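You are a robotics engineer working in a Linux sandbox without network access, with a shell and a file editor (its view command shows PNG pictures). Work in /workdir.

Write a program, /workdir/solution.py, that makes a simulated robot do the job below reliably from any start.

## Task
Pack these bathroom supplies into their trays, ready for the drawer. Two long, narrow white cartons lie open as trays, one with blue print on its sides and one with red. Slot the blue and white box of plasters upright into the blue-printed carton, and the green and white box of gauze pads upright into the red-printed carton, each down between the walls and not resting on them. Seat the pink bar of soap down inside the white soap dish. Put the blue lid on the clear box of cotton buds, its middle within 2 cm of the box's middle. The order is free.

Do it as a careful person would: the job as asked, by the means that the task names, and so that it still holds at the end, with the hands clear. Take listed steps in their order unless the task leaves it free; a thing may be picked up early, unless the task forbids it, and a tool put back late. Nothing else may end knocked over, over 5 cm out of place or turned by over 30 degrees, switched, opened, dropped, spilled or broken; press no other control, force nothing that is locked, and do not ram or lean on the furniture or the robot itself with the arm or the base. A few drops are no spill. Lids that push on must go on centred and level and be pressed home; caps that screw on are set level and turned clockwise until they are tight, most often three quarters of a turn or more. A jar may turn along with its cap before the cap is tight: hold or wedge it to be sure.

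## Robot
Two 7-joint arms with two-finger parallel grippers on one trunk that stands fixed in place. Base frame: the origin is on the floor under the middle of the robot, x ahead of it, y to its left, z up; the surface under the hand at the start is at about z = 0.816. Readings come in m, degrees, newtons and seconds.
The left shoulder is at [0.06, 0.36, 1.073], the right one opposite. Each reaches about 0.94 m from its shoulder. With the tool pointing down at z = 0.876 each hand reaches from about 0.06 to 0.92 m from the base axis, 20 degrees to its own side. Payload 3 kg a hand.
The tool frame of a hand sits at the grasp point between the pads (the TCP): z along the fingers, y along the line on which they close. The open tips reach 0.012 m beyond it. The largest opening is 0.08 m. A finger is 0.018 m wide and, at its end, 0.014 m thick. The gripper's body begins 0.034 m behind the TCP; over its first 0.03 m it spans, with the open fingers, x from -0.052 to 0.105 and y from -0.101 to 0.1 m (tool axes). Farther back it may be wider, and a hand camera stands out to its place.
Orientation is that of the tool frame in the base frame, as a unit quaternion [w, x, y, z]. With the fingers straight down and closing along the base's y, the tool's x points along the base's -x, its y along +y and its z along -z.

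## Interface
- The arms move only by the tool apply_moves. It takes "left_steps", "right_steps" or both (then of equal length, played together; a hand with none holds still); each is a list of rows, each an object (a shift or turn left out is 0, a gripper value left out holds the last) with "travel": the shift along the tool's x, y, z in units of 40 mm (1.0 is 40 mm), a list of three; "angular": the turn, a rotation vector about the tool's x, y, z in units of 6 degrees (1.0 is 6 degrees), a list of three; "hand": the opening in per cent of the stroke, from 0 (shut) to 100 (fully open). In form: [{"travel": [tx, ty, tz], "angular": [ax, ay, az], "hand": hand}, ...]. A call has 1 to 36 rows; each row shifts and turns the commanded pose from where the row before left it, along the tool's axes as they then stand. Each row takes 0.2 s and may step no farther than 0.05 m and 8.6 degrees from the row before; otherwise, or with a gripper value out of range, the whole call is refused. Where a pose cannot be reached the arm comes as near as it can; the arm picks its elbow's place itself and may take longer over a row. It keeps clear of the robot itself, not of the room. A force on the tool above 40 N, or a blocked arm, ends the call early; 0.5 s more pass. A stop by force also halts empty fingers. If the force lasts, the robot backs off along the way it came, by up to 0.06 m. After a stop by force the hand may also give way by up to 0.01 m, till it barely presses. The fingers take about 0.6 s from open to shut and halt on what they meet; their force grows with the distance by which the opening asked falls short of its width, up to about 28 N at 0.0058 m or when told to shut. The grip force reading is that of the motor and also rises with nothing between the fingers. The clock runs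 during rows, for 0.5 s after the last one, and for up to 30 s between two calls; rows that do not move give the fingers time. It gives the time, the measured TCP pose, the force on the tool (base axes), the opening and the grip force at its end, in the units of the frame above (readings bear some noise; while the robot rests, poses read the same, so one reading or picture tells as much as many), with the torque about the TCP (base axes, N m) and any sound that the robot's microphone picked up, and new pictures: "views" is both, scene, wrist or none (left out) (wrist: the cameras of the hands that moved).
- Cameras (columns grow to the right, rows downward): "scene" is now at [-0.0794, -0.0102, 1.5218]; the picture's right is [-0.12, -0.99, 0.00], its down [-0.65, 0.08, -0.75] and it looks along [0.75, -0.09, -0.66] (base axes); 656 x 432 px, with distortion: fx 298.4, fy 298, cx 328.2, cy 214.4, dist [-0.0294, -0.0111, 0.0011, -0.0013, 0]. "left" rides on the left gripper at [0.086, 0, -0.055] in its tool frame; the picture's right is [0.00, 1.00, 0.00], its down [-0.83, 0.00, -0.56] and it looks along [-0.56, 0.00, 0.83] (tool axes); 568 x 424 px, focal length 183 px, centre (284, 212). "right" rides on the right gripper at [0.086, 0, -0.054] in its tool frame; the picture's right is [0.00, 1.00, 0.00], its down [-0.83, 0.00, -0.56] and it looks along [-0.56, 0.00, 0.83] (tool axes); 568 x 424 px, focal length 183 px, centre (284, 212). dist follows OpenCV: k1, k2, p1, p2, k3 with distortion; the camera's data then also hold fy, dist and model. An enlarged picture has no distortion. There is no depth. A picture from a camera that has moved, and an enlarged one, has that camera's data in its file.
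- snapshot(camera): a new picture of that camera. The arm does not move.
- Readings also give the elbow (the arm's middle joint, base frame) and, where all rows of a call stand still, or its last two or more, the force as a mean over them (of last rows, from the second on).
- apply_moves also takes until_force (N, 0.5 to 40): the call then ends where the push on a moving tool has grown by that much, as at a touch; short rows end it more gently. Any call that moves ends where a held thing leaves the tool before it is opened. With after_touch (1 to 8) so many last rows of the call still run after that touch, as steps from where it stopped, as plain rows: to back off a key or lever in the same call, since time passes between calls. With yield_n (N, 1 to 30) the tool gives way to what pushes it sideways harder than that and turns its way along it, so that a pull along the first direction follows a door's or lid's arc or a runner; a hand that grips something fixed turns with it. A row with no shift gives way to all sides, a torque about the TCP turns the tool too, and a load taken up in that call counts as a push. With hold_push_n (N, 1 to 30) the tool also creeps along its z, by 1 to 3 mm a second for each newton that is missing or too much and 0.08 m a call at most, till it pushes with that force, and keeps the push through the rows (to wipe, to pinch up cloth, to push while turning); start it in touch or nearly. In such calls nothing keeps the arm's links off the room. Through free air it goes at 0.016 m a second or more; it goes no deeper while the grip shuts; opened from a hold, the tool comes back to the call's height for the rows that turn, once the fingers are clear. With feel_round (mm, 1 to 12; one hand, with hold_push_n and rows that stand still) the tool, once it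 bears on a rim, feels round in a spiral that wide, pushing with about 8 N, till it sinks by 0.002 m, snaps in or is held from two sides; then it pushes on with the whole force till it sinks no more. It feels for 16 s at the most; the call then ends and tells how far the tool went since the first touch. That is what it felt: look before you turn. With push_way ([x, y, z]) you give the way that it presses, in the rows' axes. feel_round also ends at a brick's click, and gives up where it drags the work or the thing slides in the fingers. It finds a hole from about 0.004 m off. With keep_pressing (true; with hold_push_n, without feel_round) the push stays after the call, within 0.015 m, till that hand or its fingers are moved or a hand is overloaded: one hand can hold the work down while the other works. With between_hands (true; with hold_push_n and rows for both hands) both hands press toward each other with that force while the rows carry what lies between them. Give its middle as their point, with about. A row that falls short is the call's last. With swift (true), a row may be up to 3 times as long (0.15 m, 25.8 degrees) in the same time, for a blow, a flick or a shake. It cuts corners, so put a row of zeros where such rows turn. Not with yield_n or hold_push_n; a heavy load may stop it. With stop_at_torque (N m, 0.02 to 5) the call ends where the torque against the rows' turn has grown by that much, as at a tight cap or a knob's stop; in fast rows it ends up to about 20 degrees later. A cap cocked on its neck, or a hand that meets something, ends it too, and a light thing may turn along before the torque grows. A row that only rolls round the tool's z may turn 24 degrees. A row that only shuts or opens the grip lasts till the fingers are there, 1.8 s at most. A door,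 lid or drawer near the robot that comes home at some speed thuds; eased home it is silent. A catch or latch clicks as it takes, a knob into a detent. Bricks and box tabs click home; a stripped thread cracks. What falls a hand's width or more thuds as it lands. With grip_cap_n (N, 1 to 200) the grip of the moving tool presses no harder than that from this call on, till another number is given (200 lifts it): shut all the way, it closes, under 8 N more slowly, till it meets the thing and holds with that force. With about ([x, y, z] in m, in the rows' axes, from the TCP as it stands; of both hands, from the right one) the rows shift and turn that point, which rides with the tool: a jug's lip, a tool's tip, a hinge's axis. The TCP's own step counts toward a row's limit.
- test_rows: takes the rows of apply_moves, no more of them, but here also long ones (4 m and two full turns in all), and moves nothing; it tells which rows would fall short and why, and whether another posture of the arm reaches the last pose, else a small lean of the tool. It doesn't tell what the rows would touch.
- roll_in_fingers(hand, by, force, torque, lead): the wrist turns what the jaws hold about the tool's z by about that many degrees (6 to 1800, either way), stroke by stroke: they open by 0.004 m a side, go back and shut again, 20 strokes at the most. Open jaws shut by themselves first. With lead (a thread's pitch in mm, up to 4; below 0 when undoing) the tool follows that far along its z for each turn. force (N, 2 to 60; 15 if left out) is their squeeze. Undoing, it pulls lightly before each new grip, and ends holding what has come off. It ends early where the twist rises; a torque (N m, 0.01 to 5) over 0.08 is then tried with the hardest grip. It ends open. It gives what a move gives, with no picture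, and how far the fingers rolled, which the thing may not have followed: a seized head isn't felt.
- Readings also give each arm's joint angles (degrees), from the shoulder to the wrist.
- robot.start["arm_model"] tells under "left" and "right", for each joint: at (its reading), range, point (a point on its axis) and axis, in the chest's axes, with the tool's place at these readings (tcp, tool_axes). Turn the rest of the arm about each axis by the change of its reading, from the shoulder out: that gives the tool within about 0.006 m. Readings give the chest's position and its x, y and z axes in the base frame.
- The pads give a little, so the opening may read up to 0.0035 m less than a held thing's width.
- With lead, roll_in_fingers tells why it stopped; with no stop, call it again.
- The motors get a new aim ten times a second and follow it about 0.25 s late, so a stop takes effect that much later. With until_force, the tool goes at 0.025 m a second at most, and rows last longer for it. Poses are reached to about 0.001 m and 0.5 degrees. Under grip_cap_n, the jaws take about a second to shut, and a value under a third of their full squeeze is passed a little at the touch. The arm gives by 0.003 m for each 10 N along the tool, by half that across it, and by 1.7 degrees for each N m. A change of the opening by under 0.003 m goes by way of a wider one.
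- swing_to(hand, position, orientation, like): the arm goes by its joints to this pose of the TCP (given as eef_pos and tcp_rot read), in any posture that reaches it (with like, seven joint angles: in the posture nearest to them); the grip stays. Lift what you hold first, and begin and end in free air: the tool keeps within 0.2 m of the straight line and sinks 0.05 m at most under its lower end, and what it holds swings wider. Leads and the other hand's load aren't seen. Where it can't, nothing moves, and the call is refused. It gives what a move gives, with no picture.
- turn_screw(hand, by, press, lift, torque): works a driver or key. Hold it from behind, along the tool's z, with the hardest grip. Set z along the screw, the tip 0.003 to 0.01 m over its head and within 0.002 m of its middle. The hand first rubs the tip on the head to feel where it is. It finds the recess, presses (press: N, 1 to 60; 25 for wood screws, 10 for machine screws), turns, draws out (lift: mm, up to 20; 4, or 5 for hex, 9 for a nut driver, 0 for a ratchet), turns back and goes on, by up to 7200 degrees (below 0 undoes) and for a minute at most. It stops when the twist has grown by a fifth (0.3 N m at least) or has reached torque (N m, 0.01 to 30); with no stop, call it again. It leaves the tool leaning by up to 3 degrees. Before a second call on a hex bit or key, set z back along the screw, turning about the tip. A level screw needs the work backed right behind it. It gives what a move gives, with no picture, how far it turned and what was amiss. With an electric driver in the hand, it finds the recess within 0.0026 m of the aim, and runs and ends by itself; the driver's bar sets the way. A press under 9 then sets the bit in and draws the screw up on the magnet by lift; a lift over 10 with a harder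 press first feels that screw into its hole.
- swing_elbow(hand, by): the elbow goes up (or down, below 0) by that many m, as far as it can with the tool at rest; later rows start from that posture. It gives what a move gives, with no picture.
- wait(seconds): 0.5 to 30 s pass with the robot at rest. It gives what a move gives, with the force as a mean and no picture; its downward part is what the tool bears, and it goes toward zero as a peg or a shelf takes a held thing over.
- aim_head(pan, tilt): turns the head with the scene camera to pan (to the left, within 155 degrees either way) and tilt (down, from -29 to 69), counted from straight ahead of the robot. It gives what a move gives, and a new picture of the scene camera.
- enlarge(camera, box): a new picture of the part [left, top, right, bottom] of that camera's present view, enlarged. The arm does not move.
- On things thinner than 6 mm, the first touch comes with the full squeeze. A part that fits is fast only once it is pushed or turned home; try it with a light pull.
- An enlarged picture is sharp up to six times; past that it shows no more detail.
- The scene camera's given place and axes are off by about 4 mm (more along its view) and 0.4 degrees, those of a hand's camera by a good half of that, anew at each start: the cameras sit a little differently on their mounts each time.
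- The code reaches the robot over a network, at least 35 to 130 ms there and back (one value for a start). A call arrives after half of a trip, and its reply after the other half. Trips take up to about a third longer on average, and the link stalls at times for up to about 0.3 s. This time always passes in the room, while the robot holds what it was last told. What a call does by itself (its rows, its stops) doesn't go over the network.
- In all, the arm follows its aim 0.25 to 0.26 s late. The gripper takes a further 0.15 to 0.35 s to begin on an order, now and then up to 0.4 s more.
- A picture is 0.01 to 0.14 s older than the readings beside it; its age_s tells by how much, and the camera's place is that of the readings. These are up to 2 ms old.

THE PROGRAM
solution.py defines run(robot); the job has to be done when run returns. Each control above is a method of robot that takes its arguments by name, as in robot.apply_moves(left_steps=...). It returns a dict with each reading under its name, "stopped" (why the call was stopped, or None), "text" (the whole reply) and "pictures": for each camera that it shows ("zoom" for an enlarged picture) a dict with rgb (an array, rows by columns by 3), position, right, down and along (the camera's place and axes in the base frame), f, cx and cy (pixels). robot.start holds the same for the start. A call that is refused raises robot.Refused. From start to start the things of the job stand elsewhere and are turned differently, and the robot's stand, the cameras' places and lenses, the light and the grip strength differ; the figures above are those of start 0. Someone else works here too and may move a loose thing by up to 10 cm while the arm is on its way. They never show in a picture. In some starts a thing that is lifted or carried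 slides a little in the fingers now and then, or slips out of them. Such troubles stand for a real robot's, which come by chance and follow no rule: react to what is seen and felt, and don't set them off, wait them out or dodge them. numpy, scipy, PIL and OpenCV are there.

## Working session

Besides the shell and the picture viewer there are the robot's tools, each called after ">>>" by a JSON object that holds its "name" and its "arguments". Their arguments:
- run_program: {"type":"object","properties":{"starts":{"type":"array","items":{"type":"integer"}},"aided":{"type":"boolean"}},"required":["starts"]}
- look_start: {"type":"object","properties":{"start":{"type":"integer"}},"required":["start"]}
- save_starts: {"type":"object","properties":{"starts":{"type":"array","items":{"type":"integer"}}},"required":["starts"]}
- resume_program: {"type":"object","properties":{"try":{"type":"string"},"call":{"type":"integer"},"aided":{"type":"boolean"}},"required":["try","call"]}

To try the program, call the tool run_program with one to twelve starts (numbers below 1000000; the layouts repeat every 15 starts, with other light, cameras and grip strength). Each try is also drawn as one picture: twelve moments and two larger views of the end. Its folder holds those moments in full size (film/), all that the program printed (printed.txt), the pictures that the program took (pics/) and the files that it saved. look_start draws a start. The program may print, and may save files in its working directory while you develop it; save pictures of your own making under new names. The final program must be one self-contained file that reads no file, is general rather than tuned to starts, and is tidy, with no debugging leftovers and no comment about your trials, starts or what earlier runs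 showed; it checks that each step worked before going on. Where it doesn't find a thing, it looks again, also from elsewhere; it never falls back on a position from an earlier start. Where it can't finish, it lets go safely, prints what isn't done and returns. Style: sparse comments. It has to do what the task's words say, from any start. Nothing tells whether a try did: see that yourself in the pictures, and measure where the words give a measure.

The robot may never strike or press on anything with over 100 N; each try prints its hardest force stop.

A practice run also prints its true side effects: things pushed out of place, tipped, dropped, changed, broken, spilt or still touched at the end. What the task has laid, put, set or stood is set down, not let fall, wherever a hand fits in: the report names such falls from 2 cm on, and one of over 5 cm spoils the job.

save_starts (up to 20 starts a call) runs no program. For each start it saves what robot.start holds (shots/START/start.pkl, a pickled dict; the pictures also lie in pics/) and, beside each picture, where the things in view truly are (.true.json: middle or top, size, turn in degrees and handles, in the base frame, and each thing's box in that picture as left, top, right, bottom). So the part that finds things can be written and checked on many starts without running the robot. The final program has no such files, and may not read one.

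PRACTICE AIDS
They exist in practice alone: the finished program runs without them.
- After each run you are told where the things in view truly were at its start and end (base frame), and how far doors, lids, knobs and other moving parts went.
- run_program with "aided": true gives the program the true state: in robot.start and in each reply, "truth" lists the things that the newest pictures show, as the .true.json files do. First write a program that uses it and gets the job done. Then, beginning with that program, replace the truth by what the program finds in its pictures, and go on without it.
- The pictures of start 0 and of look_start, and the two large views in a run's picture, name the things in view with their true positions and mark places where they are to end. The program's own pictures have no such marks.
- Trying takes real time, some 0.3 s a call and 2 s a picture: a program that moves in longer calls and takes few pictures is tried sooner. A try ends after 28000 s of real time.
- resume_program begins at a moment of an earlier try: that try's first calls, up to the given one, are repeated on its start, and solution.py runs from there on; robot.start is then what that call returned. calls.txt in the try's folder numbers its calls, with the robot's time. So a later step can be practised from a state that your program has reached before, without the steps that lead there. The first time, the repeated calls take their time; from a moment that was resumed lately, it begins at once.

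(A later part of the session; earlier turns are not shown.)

```bash
cd /workdir; ls; ls src dev runs; cat src/a_head.py
```

```text
dev
mont.py
pics
runs
shots
solution.py
src
start0
summ.py
view
dev:
base.py
cal.py
e1.py
e2.py
e3.py
e4.py
f1.py
kin.py
lay.py
p1.py
st.py
v1.py
v2.py
v3.py
vis.py
vlog.py

runs:
002_start0
003_start0
004_start0
005_start0
006_start0
007_start0
007_start10
007_start7

src:
a_head.py
b_arm.py
c_plan.py
"""Packs plasters and gauze into their cartons, soap into its dish, and lids the cotton buds."""
import itertools
from collections import namedtuple

import cv2
import numpy as np
from scipy.optimize import least_squares
from scipy.spatial import cKDTree
from scipy.spatial.transform import Rotation

DEG = np.pi / 180
UP = np.array([0.0, 0.0, 1.0])
DOWNWARD = np.diag([1.0, -1.0, -1.0])
STROKE = 0.08
HANDS = ("right", "left")

# Outer sizes in a thing's own axes: x along it, y across it, z up.
SIZE = {name: np.array(size) for name, size in {
    "plasters": (0.072, 0.026, 0.105), "gauze": (0.072, 0.026, 0.105),
    "lid": (0.097, 0.071, 0.012), "soap": (0.087, 0.057, 0.030),
    "blue carton": (0.185, 0.042, 0.038), "red carton": (0.185, 0.042, 0.038),
    "bud box": (0.088, 0.062, 0.026), "dish": (0.124, 0.089, 0.024)}.items()}
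HOME = {"lid": "bud box", "plasters": "blue carton", "gauze": "red carton", "soap": "dish"}
BOXES = ("plasters", "gauze")
CARTONS = ("blue carton", "red carton")
# Height of a packed thing's middle above the counter.
SEATED = {"plasters": 0.0555, "gauze": 0.0555, "lid": 0.022, "soap": 0.025}

Pose = namedtuple("Pose", "p R")


class Setback(Exception):
    """A step did not work; the job is taken up afresh."""


# ---------------------------------------------------------------- geometry

def turn(vec):
    return Rotation.from_rotvec(vec).as_matrix()


def about(axis, angle):
    return turn(np.multiply.outer(angle, np.eye(3)[axis]))


def turn_vector(R):
    return Rotation.from_matrix(R).as_rotvec()


def rotate(R, v):
    return (R @ np.asarray(v, float)[..., None])[..., 0]


def compose(a, b):
    return Pose(a.p + rotate(a.R, b.p), a.R @ b.R)


def inverse(a):
    back = np.swapaxes(a.R, -1, -2)
    return Pose(-rotate(back, a.p), back)


def place(pose, points):
    return pose.p[..., None, :] + points @ np.swapaxes(pose.R, -1, -2)


def heading(R):
    return np.arctan2(R[..., 1, 0], R[..., 0, 0])


def wrap(angle, period=2 * np.pi):
    return (angle + period / 2) % period - period / 2


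def corners(lo, hi):
    return np.array(list(itertools.product(*zip(lo, hi))))


def way_pose(way):
    """A way point is x, y, z, the unwrapped yaw, and the lean about the base's x and y."""
    lean = np.concatenate([way[..., 4:], np.zeros_like(way[..., :1])], -1)
    return Pose(way[..., :3], turn(lean) @ about(2, way[..., 3]) @ DOWNWARD)


def pose_way(pose, near_yaw):
    z = pose.R[..., 2]
    axis = np.cross(-UP, z)
    sine = np.linalg.norm(axis, axis=-1, keepdims=True)
    lean = axis / np.maximum(sine, 1e-9) * np.arctan2(sine, -z[..., 2:])
    yaw = near_yaw + wrap(heading(turn(-lean) @ pose.R) - near_yaw)
    return np.concatenate([pose.p, yaw[..., None], lean[..., :2]], -1)


def raised(way, by):
    way = way.copy()
    way[..., 2] += by
    return way


def evolve(cost, lo, hi, rng, size=400, rounds=6, seed=None):
    """Evolutionary search for the vector of least cost within bounds."""
    lo, hi = np.array(lo, float), np.array(hi, float)
    genes = rng.uniform(lo, hi, (2 * size, len(lo)))
    genes[::2] = np.where(rng.random(genes[::2].shape) < 0.4, (lo + hi) / 2, genes[::2])
    if seed is not None:
        genes[0] = seed
    costs = cost(genes)
    for k in range(rounds):
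        keep = np.argsort(costs)[:max(6, size // (8 + 6 * k))]
        genes, costs = genes[keep], costs[keep]
        young = genes[rng.integers(len(genes), size=size)]
        spread = (hi - lo) * 0.25 * rng.random((size, 1)) * (rng.random(young.shape) < 0.5)
        young = np.clip(young + rng.normal(size=young.shape) * spread, lo, hi)
        genes, costs = np.r_[genes, young], np.r_[costs, cost(young)]
    return genes[costs.argmin()], costs.min()
```

```bash
cd /workdir; cat src/b_arm.py; cat src/c_plan.py
```

```text
# ---------------------------------------------------------------- arm and room

def hand_balls():
    """Balls (x, y, z, radius) that cover the gripper's body and cameras, in tool axes."""
    balls = [(0, y, -0.051, 0.019) for y in np.linspace(-0.085, 0.085, 9)]
    balls += [(0, y, z, 0.027) for y in np.linspace(-0.078, 0.078, 6) for z in (-0.075, -0.1)]
    balls += [(0, y, -0.138, 0.032) for y in (-0.06, 0.06)]
    balls += [(-0.038, 0, -0.056, 0.02), (-0.038, 0, -0.075, 0.02), (0.089, 0, -0.063, 0.023),
              (0.055, 0, -0.082, 0.014), (0, 0, -0.13, 0.046), (0, 0, -0.17, 0.047)]
    return np.array(balls)


def finger_balls(width):
    return np.array([(0, s * (width / 2 + out), z, 0.01) for s in (-1, 1)
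                     for out, z in ((0.007, 0.003), (0.015, -0.018))])


def thing_balls(name, pose):
    radius = min(SIZE[name].min() / 2, 0.013)
    axes = [np.linspace(-h, h, int(np.ceil(2 * h / 0.028)) + 1) for h in SIZE[name] / 2 - radius]
    points = place(pose, np.array(list(itertools.product(*axes))))
    return np.concatenate([points, np.full_like(points[..., :1], radius + 0.002)], -1)


class Arm:
    """Kinematics of one arm, for many postures at once."""

    def __init__(self, hand, start):
        model = start["arm_model"][hand]
        chest = Pose(np.array(start["chest position"]), np.array(start["chest axes"]).T)
        self.hand = hand
        self.side = 1 if hand == "left" else -1
        self.zero = np.radians(model["at"])
        self.lo, self.hi = np.radians(model["range"]).T
        self.points = place(chest, np.array(model["point"]))
        axes = rotate(chest.R, model["axis"])
        self.axes = axes / np.linalg.norm(axes, axis=1, keepdims=True)
        self.skews = np.array([np.cross(np.eye(3), a) for a in self.axes])
        self.tool = compose(chest, Pose(model["tcp"], turn(turn_vector(np.array(model["tool_axes"]).T))))
        self.shoulder, elbow, wrist = self.points[[0, 3, 5]]
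        fore = self.axes[4] * np.sign(self.axes[4] @ (wrist - elbow))
        inward, z = -self.side * self.axes[5], self.tool.R[:, 2]
        hub = wrist + (self.tool.p - wrist) - z * (z @ (self.tool.p - wrist))
        forearm = [(0.38, 0, 0.06), (0.33, 0, 0.06), (0.28, 0, 0.06), (0.23, 0, 0.06), (0.185, 0.03, 0.055),
                   (0.15, 0.06, 0.045), (0.11, 0.08, 0.042), (0.07, 0.088, 0.04), (0.035, 0.088, 0.042),
                   (0, 0.083, 0.05), (0, 0.04, 0.055), (0, 0, 0.053)]
        self.links = {
            3: np.array([(*elbow + self.axes[3] * t, 0.07) for t in (-0.055, 0.055)]),
            4: np.array([(*wrist - fore * t + inward * u, r) for t, u, r in forearm]),
            5: np.array([(*hub + z * t, 0.047) for t in (-0.04, -0.01, 0.02)] + [(*(hub + wrist) / 2, 0.052)]),
            6: np.c_[place(self.tool, hand_balls()[:, :3]), hand_balls()[:, 3]]}
        self.radii = np.concatenate([b[:, 3] for b in self.links.values()])

    def frames(self, q):
        sin, cos = np.sin(q - self.zero), np.cos(q - self.zero)
        out = [Pose(np.zeros(3), np.eye(3))]
        for j, (K, point) in enumerate(zip(self.skews, self.points)):
            R = np.eye(3) + sin[:, j, None, None] * K + (1 - cos[:, j, None, None]) * (K @ K)
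            out.append(compose(out[-1], Pose(point - R @ point, R)))
        return out[1:]

    def balls(self, frames):
        return np.concatenate([place(frames[j], b[:, :3]) for j, b in self.links.items()], 1)

    def step(self, q, frames, goal):
        """The smallest joint step toward a tool pose, as the arm's own control takes it."""
        tool = compose(frames[6], self.tool)
        axes = np.stack([f.R @ a for f, a in zip(frames, self.axes)], 1)
        points = np.stack([f.R @ p + f.p for f, p in zip(frames, self.points)], 1)
        J = np.concatenate([np.cross(axes, tool.p[:, None] - points), 0.3 * axes], 2)
        D = goal.R @ np.swapaxes(tool.R, 1, 2)
        twist = np.stack([D[:, 2, 1] - D[:, 1, 2], D[:, 0, 2] - D[:, 2, 0], D[:, 1, 0] - D[:, 0, 1]], 1)
        sine = np.linalg.norm(twist, axis=1, keepdims=True) + 1e-12
        twist *= np.arctan2(sine, np.trace(D, axis1=1, axis2=2)[:, None] - 1) / sine
        miss = np.concatenate([goal.p - tool.p, 0.3 * twist], 1)
        dq = rotate(J, np.linalg.solve(np.swapaxes(J, 1, 2) @ J + 1e-4 * np.eye(6), miss[..., None])[..., 0])
        dq /= np.maximum(1, np.abs(dq).max(1, keepdims=True) / 0.35)
        return np.clip(q + dq, self.lo, self.hi), np.linalg.norm(miss, axis=1)

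    def solve(self, goal, swivel):
        reach = goal.p - self.shoulder
        q = np.tile(np.radians([0, 15, 0, 95, 0, 70, -45]), (len(reach), 1))
        q[:, 0] = -self.side * np.arctan2(reach[:, 1], reach[:, 0]) - 0.8 * swivel
        q[:, 2] = swivel
        x = compose(self.frames(q)[6], self.tool).R
        q[:, 6] += self.side * wrap(heading(goal.R) - heading(x))
        for _ in range(16):
            q, miss = self.step(q, self.frames(q), goal)
        return q, miss

    def strain(self, q):
        """Grows as a joint nears its stop or the elbow straightens; over 1 is too near."""
        room = np.minimum(q - self.lo, self.hi - q).min(1)
        return np.maximum(0, np.maximum((13 * DEG - room) / (8 * DEG), (52 * DEG - q[:, 3]) / (14 * DEG)))


class Field:
    """Distances to the nearest obstacle, on a grid."""

    def __init__(self, origin, cell, values):
        self.origin, self.cell, self.values = np.asarray(origin), cell, values

    def __call__(self, points):
        index = ((points - self.origin) / self.cell + 0.5).astype(np.int32)
        return self.values.ravel()[np.ravel_multi_index(np.moveaxis(index, -1, 0), self.values.shape, "clip")]


def clutter_field(cloud, solids, table):
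    """Everything seen is taken to stand solid on the counter."""
    origin, cell = np.array([0.05, -0.85, table]), 0.005
    tops = np.zeros((230, 310), np.float32)
    i, j = np.clip(np.round((cloud - origin)[:, :2] / cell).astype(int), 0, np.array(tops.shape) - 1).T
    np.maximum.at(tops, (i, j), cloud[:, 2] - table)
    for points in solids:
        outline = cv2.convexHull(np.round((points - origin)[:, 1::-1] / cell * 16).astype(np.int32))
        tops = np.maximum(tops, cv2.fillConvexPoly(tops * 0, outline, points[:, 2].max() - table, shift=4))
    layers = [cv2.distanceTransform((tops < max(k - 0.5, 1.6) * cell).astype(np.uint8), cv2.DIST_L2, 5)
              for k in range(76)]
    flat = np.minimum(np.stack(layers, 2), 24) ** 2
    full = flat.copy()
    for k in range(1, 24):
        np.minimum(full[..., k:], flat[..., :-k] + k * k, out=full[..., k:])
    return Field(origin, cell, np.sqrt(full) * cell)


def bulk_field(balls, radii, columns, wall, table):
    """The other arm, both arms' columns, the wall, and the space where things may hang on it."""
    origin, cell = np.array([-0.3, -0.9, table]), 0.015
    x, y, z = np.meshgrid(*[o + cell * np.arange(n, dtype=np.float32) for o, n in zip(origin, (100, 120, 52))],
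                          indexing="ij", sparse=True)
    hung = np.hypot(np.maximum(wall - 0.17 - x, 0), np.maximum(table + 0.37 - z, 0))
    values = np.minimum(hung, wall - x) + 0 * y
    for c in columns:
        values = np.minimum(values, np.sqrt((x - c[0]) ** 2 + (y - c[1]) ** 2 + np.maximum(z - c[2], 0) ** 2) - 0.09)
    for c, r in zip(balls, radii):
        values = np.minimum(values, np.sqrt((x - c[0]) ** 2 + (y - c[1]) ** 2 + (z - c[2]) ** 2) - r - 0.01)
    return Field(origin, cell, values)


class Rehearsal:
    """Plays many paths through on the arm's model, and keeps the worst of each."""

    def __init__(self, arm, q, table, bulk):
        self.arm, self.q, self.table, self.bulk = arm, q, table, bulk
        self.gap, self.grip_gap = np.ones(len(q)), np.ones(len(q))
        self.strain, self.miss, self.toll = np.zeros((3, len(q)))

    def note(self, frames, clutter, extra=None):
        balls = self.arm.balls(frames)
        gaps = np.minimum(np.minimum(clutter(balls), self.bulk(balls)), balls[..., 2] - self.table + 0.012)
        gap = (gaps - self.arm.radii).min(1)
        self.gap = np.minimum(self.gap, gap)
        if extra is not None:
            points = place(compose(frames[6], self.arm.tool), extra[..., :3])
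            self.grip_gap = np.minimum(self.grip_gap, (clutter(points) - extra[..., 3]).min(1))
        return np.maximum(1 - gap / 0.04, 0) ** 2

    def follow(self, a, b, clutter, extra=None):
        span = np.maximum(np.linalg.norm((b - a)[..., :3], axis=-1) / 0.02,
                          np.linalg.norm((b - a)[..., 3:], axis=-1) / (8 * DEG))
        count = int(np.clip(np.ceil(np.percentile(span, 80)), 2, 30))
        frames, toll = self.arm.frames(self.q), 0
        for t in np.arange(1, count + 1) / count:
            goal = way_pose(a + (b - a) * t)
            self.q, _ = self.arm.step(self.q, frames, goal)
            frames = self.arm.frames(self.q)
            toll = np.maximum(toll, self.note(frames, clutter, extra))
            self.strain = np.maximum(self.strain, self.arm.strain(self.q))
        self.q, _ = self.arm.step(self.q, frames, goal)
        self.miss = np.maximum(self.miss, self.arm.step(self.q, self.arm.frames(self.q), goal)[1])
        self.toll += toll + 0.012 * span + 0.1 * np.maximum(span - 1.5 * count, 0)

    def swing(self, q, clutter):
        for t in np.linspace(0.1, 1, 10):
            self.note(self.arm.frames(self.q + (q - self.q) * t), clutter, finger_balls(STROKE))
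        self.toll += 0.1 * np.linalg.norm(q - self.q, axis=1)
        self.q = q

    def cost(self):
        return (self.toll + 12 * np.maximum(1 - self.gap / 0.03, 0) ** 2
                + 2 * np.maximum(1 - self.grip_gap / 0.016, 0) ** 2
                + 2 * self.strain ** 2 + 30 * np.maximum(self.strain - 1, 0) + 1000 * self.miss)

    def sound(self):
        return bool(self.gap[0] > 0.003 and self.grip_gap[0] > -0.008 and self.strain[0] < 1.3 and self.miss[0] < 0.002)


# ---------------------------------------------------------------- planning

# Per thing: opening on the way in, hover height over the grasp and over the seat, bounds of the
# hand's pitch, roll, shift and skew at the grasp, and of the thing's tilt and slide in its seat.
Style = namedtuple("Style", "opening hover drop pitch roll shift skew tilt slide")
STYLE = {"plasters": Style(0.056, 0.055, 0.053, 20 * DEG, 0, 0, 0, 0, 0.03),
         "gauze": Style(0.056, 0.055, 0.053, 20 * DEG, 0, 0, 0, 0, 0.03),
         "lid": Style(0.08, 0.06, 0.035, 20 * DEG, 0, 0, 0, 0, 0),
         "soap": Style(0.078, 0.06, 0.055, 45 * DEG, 10 * DEG, 0.012, 22 * DEG, 24 * DEG, 0)}
HIGH = 0.3


class Planner:
    """Chooses grasp, posture and path for taking one thing to its seat with one arm."""

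    def __init__(self, arm, name, rooms, table, rng):
        self.arm, self.name, self.table, self.rng = arm, name, table, rng
        self.clutter, self.at_thing, self.at_home, self.bulk = rooms
        self.style = s = STYLE[name]
        self.pick_bounds = np.array([1, s.pitch, s.roll, s.shift, s.skew, 1.1, 0.1, 0.1])
        self.carry_bounds = np.array([2.49, s.slide, s.tilt, s.tilt / 2, 1, 0.12, 0.12, 1, 0.5, 0.3, 0.3])
        self.leave_bounds = np.array([0.12, 0.12, 1, 0.5, 0.3, 0.3, 0.1, 0.1])

    def rehearsal(self, q, count):
        return Rehearsal(self.arm, np.tile(q, (count, 1)), self.table, self.bulk)

    def grasp(self, thing, genes):
        """The tool's pose at the grasp, and the thing's pose in the closed hand."""
        flip, pitch, roll, shift, skew = genes.T[:5]
        level = about(2, heading(thing.R) + np.pi * (flip > 0)) @ DOWNWARD @ about(1, pitch)
        p = thing.p + np.multiply.outer(shift, thing.R[:, 0])
        if self.name in BOXES:
            p[..., 2] += SIZE[self.name][2] / 2 - 0.021
        else:
            tips = 0.012 * np.cos(pitch) + 0.009 * np.abs(np.sin(pitch)) + 0.05 * np.abs(np.sin(roll))
            p[..., 2] = self.table + np.maximum(tips + 0.0015, 0.019 * (self.name == "soap"))
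        return Pose(p, about(2, skew) @ level @ about(0, roll)), compose(inverse(Pose(p, level)), thing)

    def seat(self, home, held, genes, near_yaw):
        """The way point at which the held thing rests in its seat."""
        turns, slide, roll, pitch = genes.T[:4]
        hand_yaw = pose_way(Pose(held.p, np.swapaxes(held.R, -1, -2)), 0).T[3]
        yaw = near_yaw + wrap(heading(home.R) + hand_yaw - near_yaw, np.pi) + np.pi * np.round(turns)
        p = home.p + np.multiply.outer(slide, home.R[:, 0])
        p[..., 2] = self.table + SEATED[self.name] + 0.004 * (self.name == "soap") + 0.035 * np.hypot(roll, pitch)
        R = about(2, yaw - hand_yaw) @ about(0, roll) @ about(1, pitch)
        return pose_way(compose(Pose(p, R), inverse(held)), yaw)

    def overhead(self, way, shift):
        """A free pose high over a way point, drawn in toward the shoulder."""
        high = way.copy()
        reach = way[:, :2] - self.arm.shoulder[:2]
        far = np.linalg.norm(reach, axis=1, keepdims=True)
        high[:, :2] = self.arm.shoulder[:2] + reach * np.clip(far, 0.36, 0.56) / far + shift
        high[:, 2] = self.table + HIGH
        high[:, 4:] *= 0.5
        return high

    def pick(self, q, thing, genes):
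        tool, held = self.grasp(thing, genes)
        grasp = pose_way(tool, 0)
        hover = raised(grasp, self.style.hover)
        entry = self.overhead(hover, genes[:, 6:8])
        over = raised(hover + 0.35 * (entry - hover) * [1, 1, 0, 0, 1, 1], 0.6 * (entry - hover)[:, 2])
        run, fingers = self.rehearsal(q, len(genes)), finger_balls(self.style.opening)
        start = run.q
        run.q, run.miss = self.arm.solve(tool, genes[:, 5])
        q_grasp = run.q
        run.note(self.arm.frames(run.q), self.at_thing, fingers)
        run.follow(grasp, hover, self.at_thing, fingers)
        run.follow(hover, over, self.at_thing, fingers)
        run.follow(over, entry, self.clutter, fingers)
        q_entry = run.q
        run.swing(start, self.clutter)
        run.q = q_grasp
        pitch, roll, shift, skew, swivel = genes.T[1:6]
        run.toll += ((pitch / self.style.pitch) ** 2 * (1 if self.name == "soap" else 4) + (roll / (6 * DEG)) ** 2
                     + (shift / 0.015) ** 2 + (skew / (12 * DEG)) ** 2 + 0.5 * swivel ** 2)
        return run, held, q_entry, [entry, over, hover, grasp]

    def carry(self, run, start, held, home, genes):
        seat = self.seat(home, held, genes, start[..., 3])
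        hover = raised(seat, self.style.drop)
        lift = start + 0 * seat
        lift[:, 2] = np.maximum(lift[:, 2], hover[:, 2]) + 0.2 * np.maximum(genes[:, 4], 0)
        via = (lift + hover) / 2
        via[:, :2] += genes[:, 5:7]
        via[:, 2] = lift[:, 2] + 0.1 * np.maximum(genes[:, 7], 0)
        via[:, 3] += genes[:, 8] * (hover - lift)[:, 3]
        via[:, 4:] += genes[:, 9:11]
        over = raised(hover, np.maximum(lift[:, 2] - hover[:, 2] - 0.02, 0))
        fingers = finger_balls(SIZE[self.name][1])
        load = thing_balls(self.name, held)
        load = np.concatenate([load, np.broadcast_to(fingers, load.shape[:-2] + fingers.shape)], -2)
        run.follow(start + 0 * seat, lift, self.at_thing)
        for a, b in ((lift, via), (via, over), (over, hover)):
            run.follow(a, b, self.at_thing, load)
        run.follow(hover, seat, self.at_home, fingers)
        slide, roll, pitch = genes.T[1:4]
        run.toll += ((slide / 0.04) ** 2 + (roll ** 2 + 2 * pitch ** 2) / (12 * DEG) ** 2
                     + 8 * (via[:, 2] - hover[:, 2]))
        return [lift, via, over, hover, seat]

    def plan_job(self, q, thing, home, effort):
        split = len(self.pick_bounds)

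        def play(genes):
            run, held, q_entry, path = self.pick(q, thing, genes[:, :split])
            self.carry(run, path[-1], held, home, genes[:, split:])
            return run, q_entry, path

        bounds = np.r_[self.pick_bounds, self.carry_bounds]
        genes, cost = evolve(lambda g: play(g)[0].cost(), -bounds, bounds, self.rng, 150 * effort, 3 + 2 * effort)
        run, q_entry, path = play(genes[None])
        self.pick_genes, self.carry_genes = genes[:split], genes[split:]
        self.q_entry, self.approach = q_entry[0], [w[0] for w in path]
        self.run = run
        return cost if run.sound() else np.inf

    def plan_carry(self, q, start, held, home):
        def play(genes):
            run = self.rehearsal(q, len(genes))
            return run, self.carry(run, start, held, home, genes)

        self.carry_genes, _ = evolve(lambda g: play(g)[0].cost(), -self.carry_bounds, self.carry_bounds,
                                     self.rng, 250, 5, self.carry_genes)
        run, path = play(self.carry_genes[None])
        self.run = run
        return [w[0] for w in path] if run.sound() else None

    def plan_leave(self, q, start, width):
        def play(genes):
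            run, here = self.rehearsal(q, len(genes)), np.tile(start, (len(genes), 1))
            high = self.overhead(here, genes[:, 6:])
            via = (here + high) / 2
            via[:, :2] += genes[:, :2]
            via[:, 2] += genes[:, 2] * (high - here)[:, 2] / 2
            via[:, 3:] += genes[:, 3:6]
            run.follow(here, via, self.clutter, finger_balls(width))
            run.follow(via, high, self.clutter, finger_balls(width))
            return run, [via, high]

        genes, _ = evolve(lambda g: play(g)[0].cost(), -self.leave_bounds, self.leave_bounds, self.rng, 200, 4)
        self.run, path = play(genes[None])
        return [w[0] for w in path]
```

```bash
cd /workdir; cat dev/cal.py; cat dev/st.py; cat dev/base.py; cat dev/e4.py
```

```text
import numpy as np, cv2, itertools
from scipy.optimize import least_squares
from scipy.spatial.transform import Rotation as Rot
def rotv(v): return Rot.from_rotvec(v).as_matrix()
class View:
    def __init__(s,pic,fix=np.zeros(6)):
        s.pic=pic
        axes=np.stack([pic['right'],pic['down'],pic['along']],1)
        s.R=axes@rotv(fix[3:]); s.pos=pic['position']+axes@fix[:3]
        s.f=pic['f']; s.c=np.array([pic['cx'],pic['cy']])-0.5
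    def project(s,P):
        d=(P-s.pos)@s.R
        return d[...,:2]/np.maximum(d[...,2:],1e-3)*s.f+s.c
    def hit(s,uv,z):
        r=np.concatenate([(uv-s.c)/s.f,np.ones(uv.shape[:-1]+(1,))],-1)@s.R.T
        return s.pos+r*(z-s.pos[2])/r[...,2:]
    def sample(s,img,P,fill=np.nan):
        uv=s.project(P).astype('f4')
        return cv2.remap(img,uv,None,cv2.INTER_LINEAR,borderValue=fill)
def grid(lo,hi,z,res):
    X,Y=np.meshgrid(np.arange(lo[0],hi[0],res),np.arange(lo[1],hi[1],res),indexing='ij')
    return np.stack([X,Y,np.full_like(X,z)],-1)
def blur(a,s): return cv2.GaussianBlur(a,(0,0),s)
def calibrate(pics,spot,table,verbose=False):
    fix=np.zeros(6); res=0.0005; half=24
    for reach in (26,5):
        G=grid(spot-0.13,spot+0.13,table,res); views=[View(p,fix) for p in pics]; flat=[]
        for v in views:
            g=v.sample(np.log(v.pic['rgb'].astype('f4').mean(2)+4),G)
            flat.append(np.clip(blur(g,1.2)-blur(g,4),-0.03,0.03))
        pairs=[]
        for i,j in itertools.combinations(range(len(pics)),2):
            at=[];to=[]
            for r,c in itertools.product(range(half+reach,len(G)-half-reach,30),repeat=2):
                a=flat[i][r-half:r+half+1,c-half:c+half+1]; m=half+reach; b=flat[j][r-m:r+m+1,c-m:c+m+1]
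                if np.isnan(a).any() or np.isnan(b).any() or (np.abs(a)>0.029).mean()>0.03: continue
                S=cv2.matchTemplate(b,a,cv2.TM_CCOEFF_NORMED); y,x=np.unravel_index(S.argmax(),S.shape)
                if S[y,x]<0.5 or min(x,y)==0 or max(x,y)==2*reach: continue
                sub=[(l-h)/(2*(l+h-2*S[y,x])) for l,h in((S[y-1,x],S[y+1,x]),(S[y,x-1],S[y,x+1]))]
                at.append(G[r,c]); to.append(G[r,c]+np.array([y-reach+sub[0],x-reach+sub[1],0])*res)
            if at: pairs.append((i,j,views[i].project(np.array(at)),views[j].project(np.array(to))))
        def gaps(x):
            vs=[View(p,x[:6]) for p in pics]
            return np.concatenate([(vs[i].hit(a,x[6])-vs[j].hit(b,x[6]))[:,:2] for i,j,a,b in pairs])
        x=np.r_[fix,table]
        for scale in (0.002,0.0003):
            x=least_squares(lambda x:np.r_[gaps(x).ravel(),x[:6]*0.02],x,loss='cauchy',f_scale=scale,x_scale=0.001).x
        fix,table=x[:6],x[6]; e=np.linalg.norm(gaps(x),axis=1)
        if verbose: print(len(e),[len(p[2]) for p in pairs],'inl',(e<0.0006).sum(),'med %.2f'%(np.median(e)*1e3),(fix[:3]*1e3).round(2),np.degrees(fix[3:]).round(2),round(table,4))
    return fix,table
if __name__=='__main__':
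    import pickle,time
    for s in (0,10,7):
        L=pickle.load(open(f'runs/007_start{s}/log.pkl','rb'))
        for h,y in(('left',0.42),('right',-0.42)):
            t=time.time(); calibrate([e['pic'] for e in L if e['tag']=='cal '+h],np.array([0.45,y]),0.816,True)
    print(time.time()-t)
import sys; sys.path.insert(0,'dev'); sys.path.insert(0,'.')
from cal import *
from base import quat2R
from scipy import ndimage as ndi
from scipy.spatial import cKDTree
def corners(lo,hi): return np.array(list(itertools.product(*zip(lo,hi))))
def hand_shapes(width):
    out=[corners((-0.02,-0.2,-0.05),(0.02,0.2,-0.033))]
    for s in(-1,1):
        w=width/2
        tip=corners((-0.011,w-0.002,-0.009),(0.011,w+0.016,0.014)); root=corners((-0.013,w+0.004,-0.04),(0.013,w+0.03,-0.024))
        out+=[tip*[1,s,1],np.r_[tip[::2],root]*[1,s,1]]
    return out
def shade(v,shapes):
    m=np.ones(v.pic['rgb'].shape[:2],'u1')
    for P in shapes: cv2.fillConvexPoly(m,cv2.convexHull(np.clip(v.project(P),-2e4,2e4).astype('i4')),0)
    return m
def stereo(ref,others,seen):
    def look(v):
        a=np.sqrt(v.pic['rgb'].astype('f4')); a/=np.median(a[:250]); a=blur(a,0.7); g=a.mean(2)
        f=np.dstack([cv2.Sobel(g,-1,1,0)/4,cv2.Sobel(g,-1,0,1)/4,(a[...,0]-a[...,1])/2,(g-blur(g,6))/2]); return f
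    f0=look(ref); fs=[look(v) for v in others]; h,w=seen.shape
    for f in fs: f[seen==0]=9
    K=np.array([[ref.f,0,ref.c[0]],[0,ref.f,ref.c[1]],[0,0,1]])
    inv=np.arange(1.1,9.5,0.07); cost=np.empty((len(inv),h,w),'f4')
    for k,d in enumerate(inv):
        c=[]
        for v,f in zip(others,fs):
            H=K@v.R.T@(ref.R+np.outer(ref.pos-v.pos,[0,0,d]))@np.linalg.inv(K)
            a=cv2.warpPerspective(f,H,(w,h),flags=cv2.INTER_LINEAR|cv2.WARP_INVERSE_MAP,borderValue=(9,9,9,9))
            c.append(cv2.blur(np.minimum(cv2.transform(cv2.absdiff(a,f0),np.ones((1,4))),0.15),(5,5)))
        cost[k]=np.minimum(c[0],c[1])+np.minimum(c[2],c[3])+0.25*sum(c)
    k=cost.argmin(0); best=cost.min(0)
    rival=np.where(np.abs(np.arange(len(inv))[:,None,None]-k)>5,cost,9).min(0)
    edge=np.hypot(f0[...,0],f0[...,1])
    ok=(cv2.erode(seen,np.ones((7,7)))>0)&(edge>0.012)&(best<0.7*rival)&(rival-best>0.012)&(k>0)&(k<len(inv)-1)
    y,x=np.nonzero(ok); k=k[y,x]; a,b,c=cost[k-1,y,x],cost[k,y,x],cost[k+1,y,x]
    depth=1/(inv[k]+0.07*(a-c)/(2*(a+c-2*b)+1e-9))
    return ref.pos+np.c_[(np.c_[x,y]-ref.c)/ref.f,np.ones(len(x))]*depth[:,None]@ref.R.T
def hm(P,lo=(0.45,-0.65),hi=(1.15,0.45),res=0.002):
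    H=np.zeros((int((hi[0]-lo[0])/res),int((hi[1]-lo[1])/res)),'f4')
    i=((hi[0]-P[:,0])/res).astype(int); j=((hi[1]-P[:,1])/res).astype(int); ok=(i>=0)&(j>=0)&(i<H.shape[0])&(j<H.shape[1])
    np.maximum.at(H,(i[ok],j[ok]),P[ok,2]); H=cv2.dilate(H,np.ones((2,2)))
    im=cv2.applyColorMap(np.clip((H-0.81)/0.26*255,0,255).astype('u1'),cv2.COLORMAP_TURBO); im[H==0]=255; return im
if __name__=='__main__':
    import pickle,time
    from mont import mont
    from lay import *
    ims=[]
    for s in (0,10,7):
        L=pickle.load(open(f'runs/007_start{s}/log.pkl','rb'))
        fix,table=calibrate([e['pic'] for e in L if e['tag']=='cal right'],np.array([0.45,-0.42]),0.816)
        E=[e for e in L if e['tag']=='scan']; cl=[]
        for o in(0,5):
            V=[View(e['pic'],fix) for e in E[o:o+5]]; st=E[o+2]['state']; p=np.array(st['right_eef_pos']); R=quat2R(st['right_tcp_rot'])
            seen=shade(V[2],[p+S@R.T for S in hand_shapes(0.08)]); seen[358:]=0
            t=time.time(); P=stereo(V[2],[V[0],V[4],V[1],V[3]],seen); print(len(P),time.time()-t); cl.append(P)
        P=np.concatenate(cl); ims.append(hm(P))
        n=cKDTree(P).query_ball_point(P,0.007,return_length=True); P=P[n>=8]; im=hm(P)
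        for x,y,r,z in CYL: cv2.circle(im,(int((0.45-y-OFF[s][1])/0.002),int((1.15-x-OFF[s][0])/0.002)),int(r/0.002),(0,0,0),1)
        ims.append(im)
    mont(ims,'view/a.png',2,1.2)
import numpy as np, cv2, pickle, time
from scipy.spatial.transform import Rotation as Rot

def rotv(v): return Rot.from_rotvec(v).as_matrix()
def logr(R): return Rot.from_matrix(R).as_rotvec()
def quat2R(q): return Rot.from_quat([q[1],q[2],q[3],q[0]]).as_matrix()
def R2quat(R):
    x,y,z,w=Rot.from_matrix(R).as_quat(); return [float(w),float(x),float(y),float(z)]
def down(yaw,pitch=0,roll=0):
    # yaw (deg): direction of the tool's x in the base frame
    return rotv([0,0,np.radians(yaw)])@np.diag([1.,-1,-1])@rotv([0,np.radians(pitch),0])@rotv([np.radians(roll),0,0])

class Bot:
    def __init__(s,robot):
        s.r=robot; s.last=dict(robot.start); s.log=[]; s.truth=robot.start.get('truth')
    def upd(s,rep,tag=''):
        s.last.update({k:v for k,v in rep.items()})
        if rep.get('truth'): s.truth=rep['truth']
        if rep.get('stopped'): print('STOP',tag,rep['stopped'])
        return rep
    def pose(s,h): return np.array(s.last[h+'_eef_pos']),quat2R(s.last[h+'_tcp_rot'])
    def q(s,h): return np.array(s.last[h+'_joint angles'])
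    def rows(s,h,p,R,step=0.04,turn=7):
        p0,R0=s.pose(h); R=R0 if R is None else R
        w=logr(R0.T@R); d=np.array(p)-p0
        n=max(1,int(np.ceil(max(np.linalg.norm(d)/step,np.degrees(np.linalg.norm(w))/turn))))
        return [dict(travel=((R0@rotv(w*i/n)).T@d/n/0.04).tolist(),angular=(np.degrees(w)/n/6).tolist()) for i in range(n)]
    def move(s,h,p,R=None,step=0.04,turn=7,hand=None,**kw):
        rows=s.rows(h,p,R,step,turn)
        if hand is not None: rows[0]['hand']=hand
        for i in range(0,len(rows),36):
            rep=s.upd(s.r.apply_moves(**{h+'_steps':rows[i:i+36]},**kw),'move')
            if rep['stopped']: break
        return rep
    def grip(s,h,v,**kw): return s.upd(s.r.apply_moves(**{h+'_steps':[{'hand':v}]},**kw))
    def swing(s,h,p,R,like=None):
        kw={} if like is None else dict(like=[float(v) for v in like])
        return s.upd(s.r.swing_to(hand=h,position=[float(v) for v in p],orientation=R2quat(R),**kw))
    def keep(s,tag,pic):
        s.log.append(dict(tag=tag,pic=pic,state={k:v for k,v in s.last.items() if k not in('pictures','text','arm_model','truth')},truth=s.truth)); return pic
    def snap(s,cam,tag=''):
        return s.keep(tag,s.upd(s.r.snapshot(camera=cam))['pictures'][cam])
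    def zoom(s,cam,box,tag=''):
        return s.keep(tag,s.upd(s.r.enlarge(camera=cam,box=[int(v) for v in box]))['pictures']['zoom'])
    def save(s): pickle.dump(s.log,open('log.pkl','wb'))
    def show(s,h,tag=''):
        print(tag,s.last['time'],s.last[h+'_eef_pos'],s.last[h+'_tcp_rot'],s.last[h+'_joint angles'],s.last[h+'_elbow'],'F',s.last[h+'_force'],'w',s.last[h+'_grip_width'],s.last[h+'_finger_force'])
def wR(w): return rotv(np.radians([w[4],w[5],0]))@down(w[3])
def Rw(p,R,ref):
    z=R[:,2]; ax=np.cross([0,0,-1.],z); s=np.linalg.norm(ax); lean=ax/max(s,1e-9)*np.arctan2(s,-z[2])
    x=rotv(-lean)@R[:,0]; yaw=np.degrees(np.arctan2(x[1],x[0]))
    return np.array([*p,ref+(yaw-ref+180)%360-180,*np.degrees(lean[:2])])
def both(b,goals,cur,**kw):
    n=1; st={}
    for h,g in goals.items():
        st[h]=Rw(*b.pose(h),cur[h]); d=np.array(g)-st[h]
        n=max(n,int(np.ceil(max(np.linalg.norm(d[:3])/0.04,np.linalg.norm(d[3:])/7.5)))); cur[h]=g[3]
    rows={}
    for h,g in goals.items():
        W=[st[h]+(np.array(g)-st[h])*t for t in np.linspace(0,1,n+1)]
        rows[h+'_steps']=[dict(travel=(wR(a).T@(c-a)[:3]/0.04).tolist(),angular=(np.degrees(logr(wR(a).T@wR(c)))/6).tolist()) for a,c in zip(W,W[1:])]
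    for i in range(0,n,36): rep=b.upd(b.r.apply_moves(**{k:v[i:i+36] for k,v in rows.items()},**kw))
    for h,g in goals.items():
        e=np.linalg.norm(b.pose(h)[0]-g[:3])
        if e>0.004: b.show(h,'SHORT %.3f'%e)
    return rep
def run(robot):
    b=Bot(robot); cur={'left':180,'right':180}
    def mir(w): return [w[0],-w[1],w[2],360-w[3],-w[4],w[5]]
    park=[0.42,-0.52,1.2,180,0,0]
    both(b,{'right':park,'left':mir(park)},cur)
    pic=b.upd(robot.aim_head(pan=-12,tilt=47))['pictures']['scene']; b.keep('survey',pic)
    for P in ((0.42,0.13),(0.42,-0.17),(0.42,-0.47),(0.77,0.02),(0.77,-0.3)):
        u,v=project(pic,[*P,0.85]); b.zoom('scene',[u-90,v-60,u+90,v+60],'tile')
    G=np.array([0.45,-0.42,0.816])
    for yaw,lx,ly,dist in ((180,0,0,0.34),(180,0,-22,0.25),(260,0,0,0.22),(270,22,0,0.3),(340,0,0,0.26)):
        R=wR([0,0,0,yaw,lx,ly]); p=G-R[:,2]*dist-R@[0.086,0,-0.055]
        w=[*p,yaw,lx,ly]
        both(b,{'right':w,'left':mir(w)},cur)
        for h in('left','right'): b.zoom(h,[194,20,374,155],'cal '+h)
    both(b,{'right':park,'left':mir(park)},cur)
    for y0 in (-0.28,0.0):
        for dx,dy in ((0,-0.05),(0.045,0),(0,0),(-0.045,0),(0,0.05)):
            r=both(b,{'right':[0.64+dx,y0+dy,1.13,180,0,0]},cur,views='wrist'); b.keep('scan',r['pictures']['right'])
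    for y,z in((-0.1,1.15),(-0.1,1.25),(-0.25,1.25)):
        r=both(b,{'right':[0.62,y,z,180,0,-55]},cur,views='wrist'); b.keep('cab',r['pictures']['right'])
    b.save()
```

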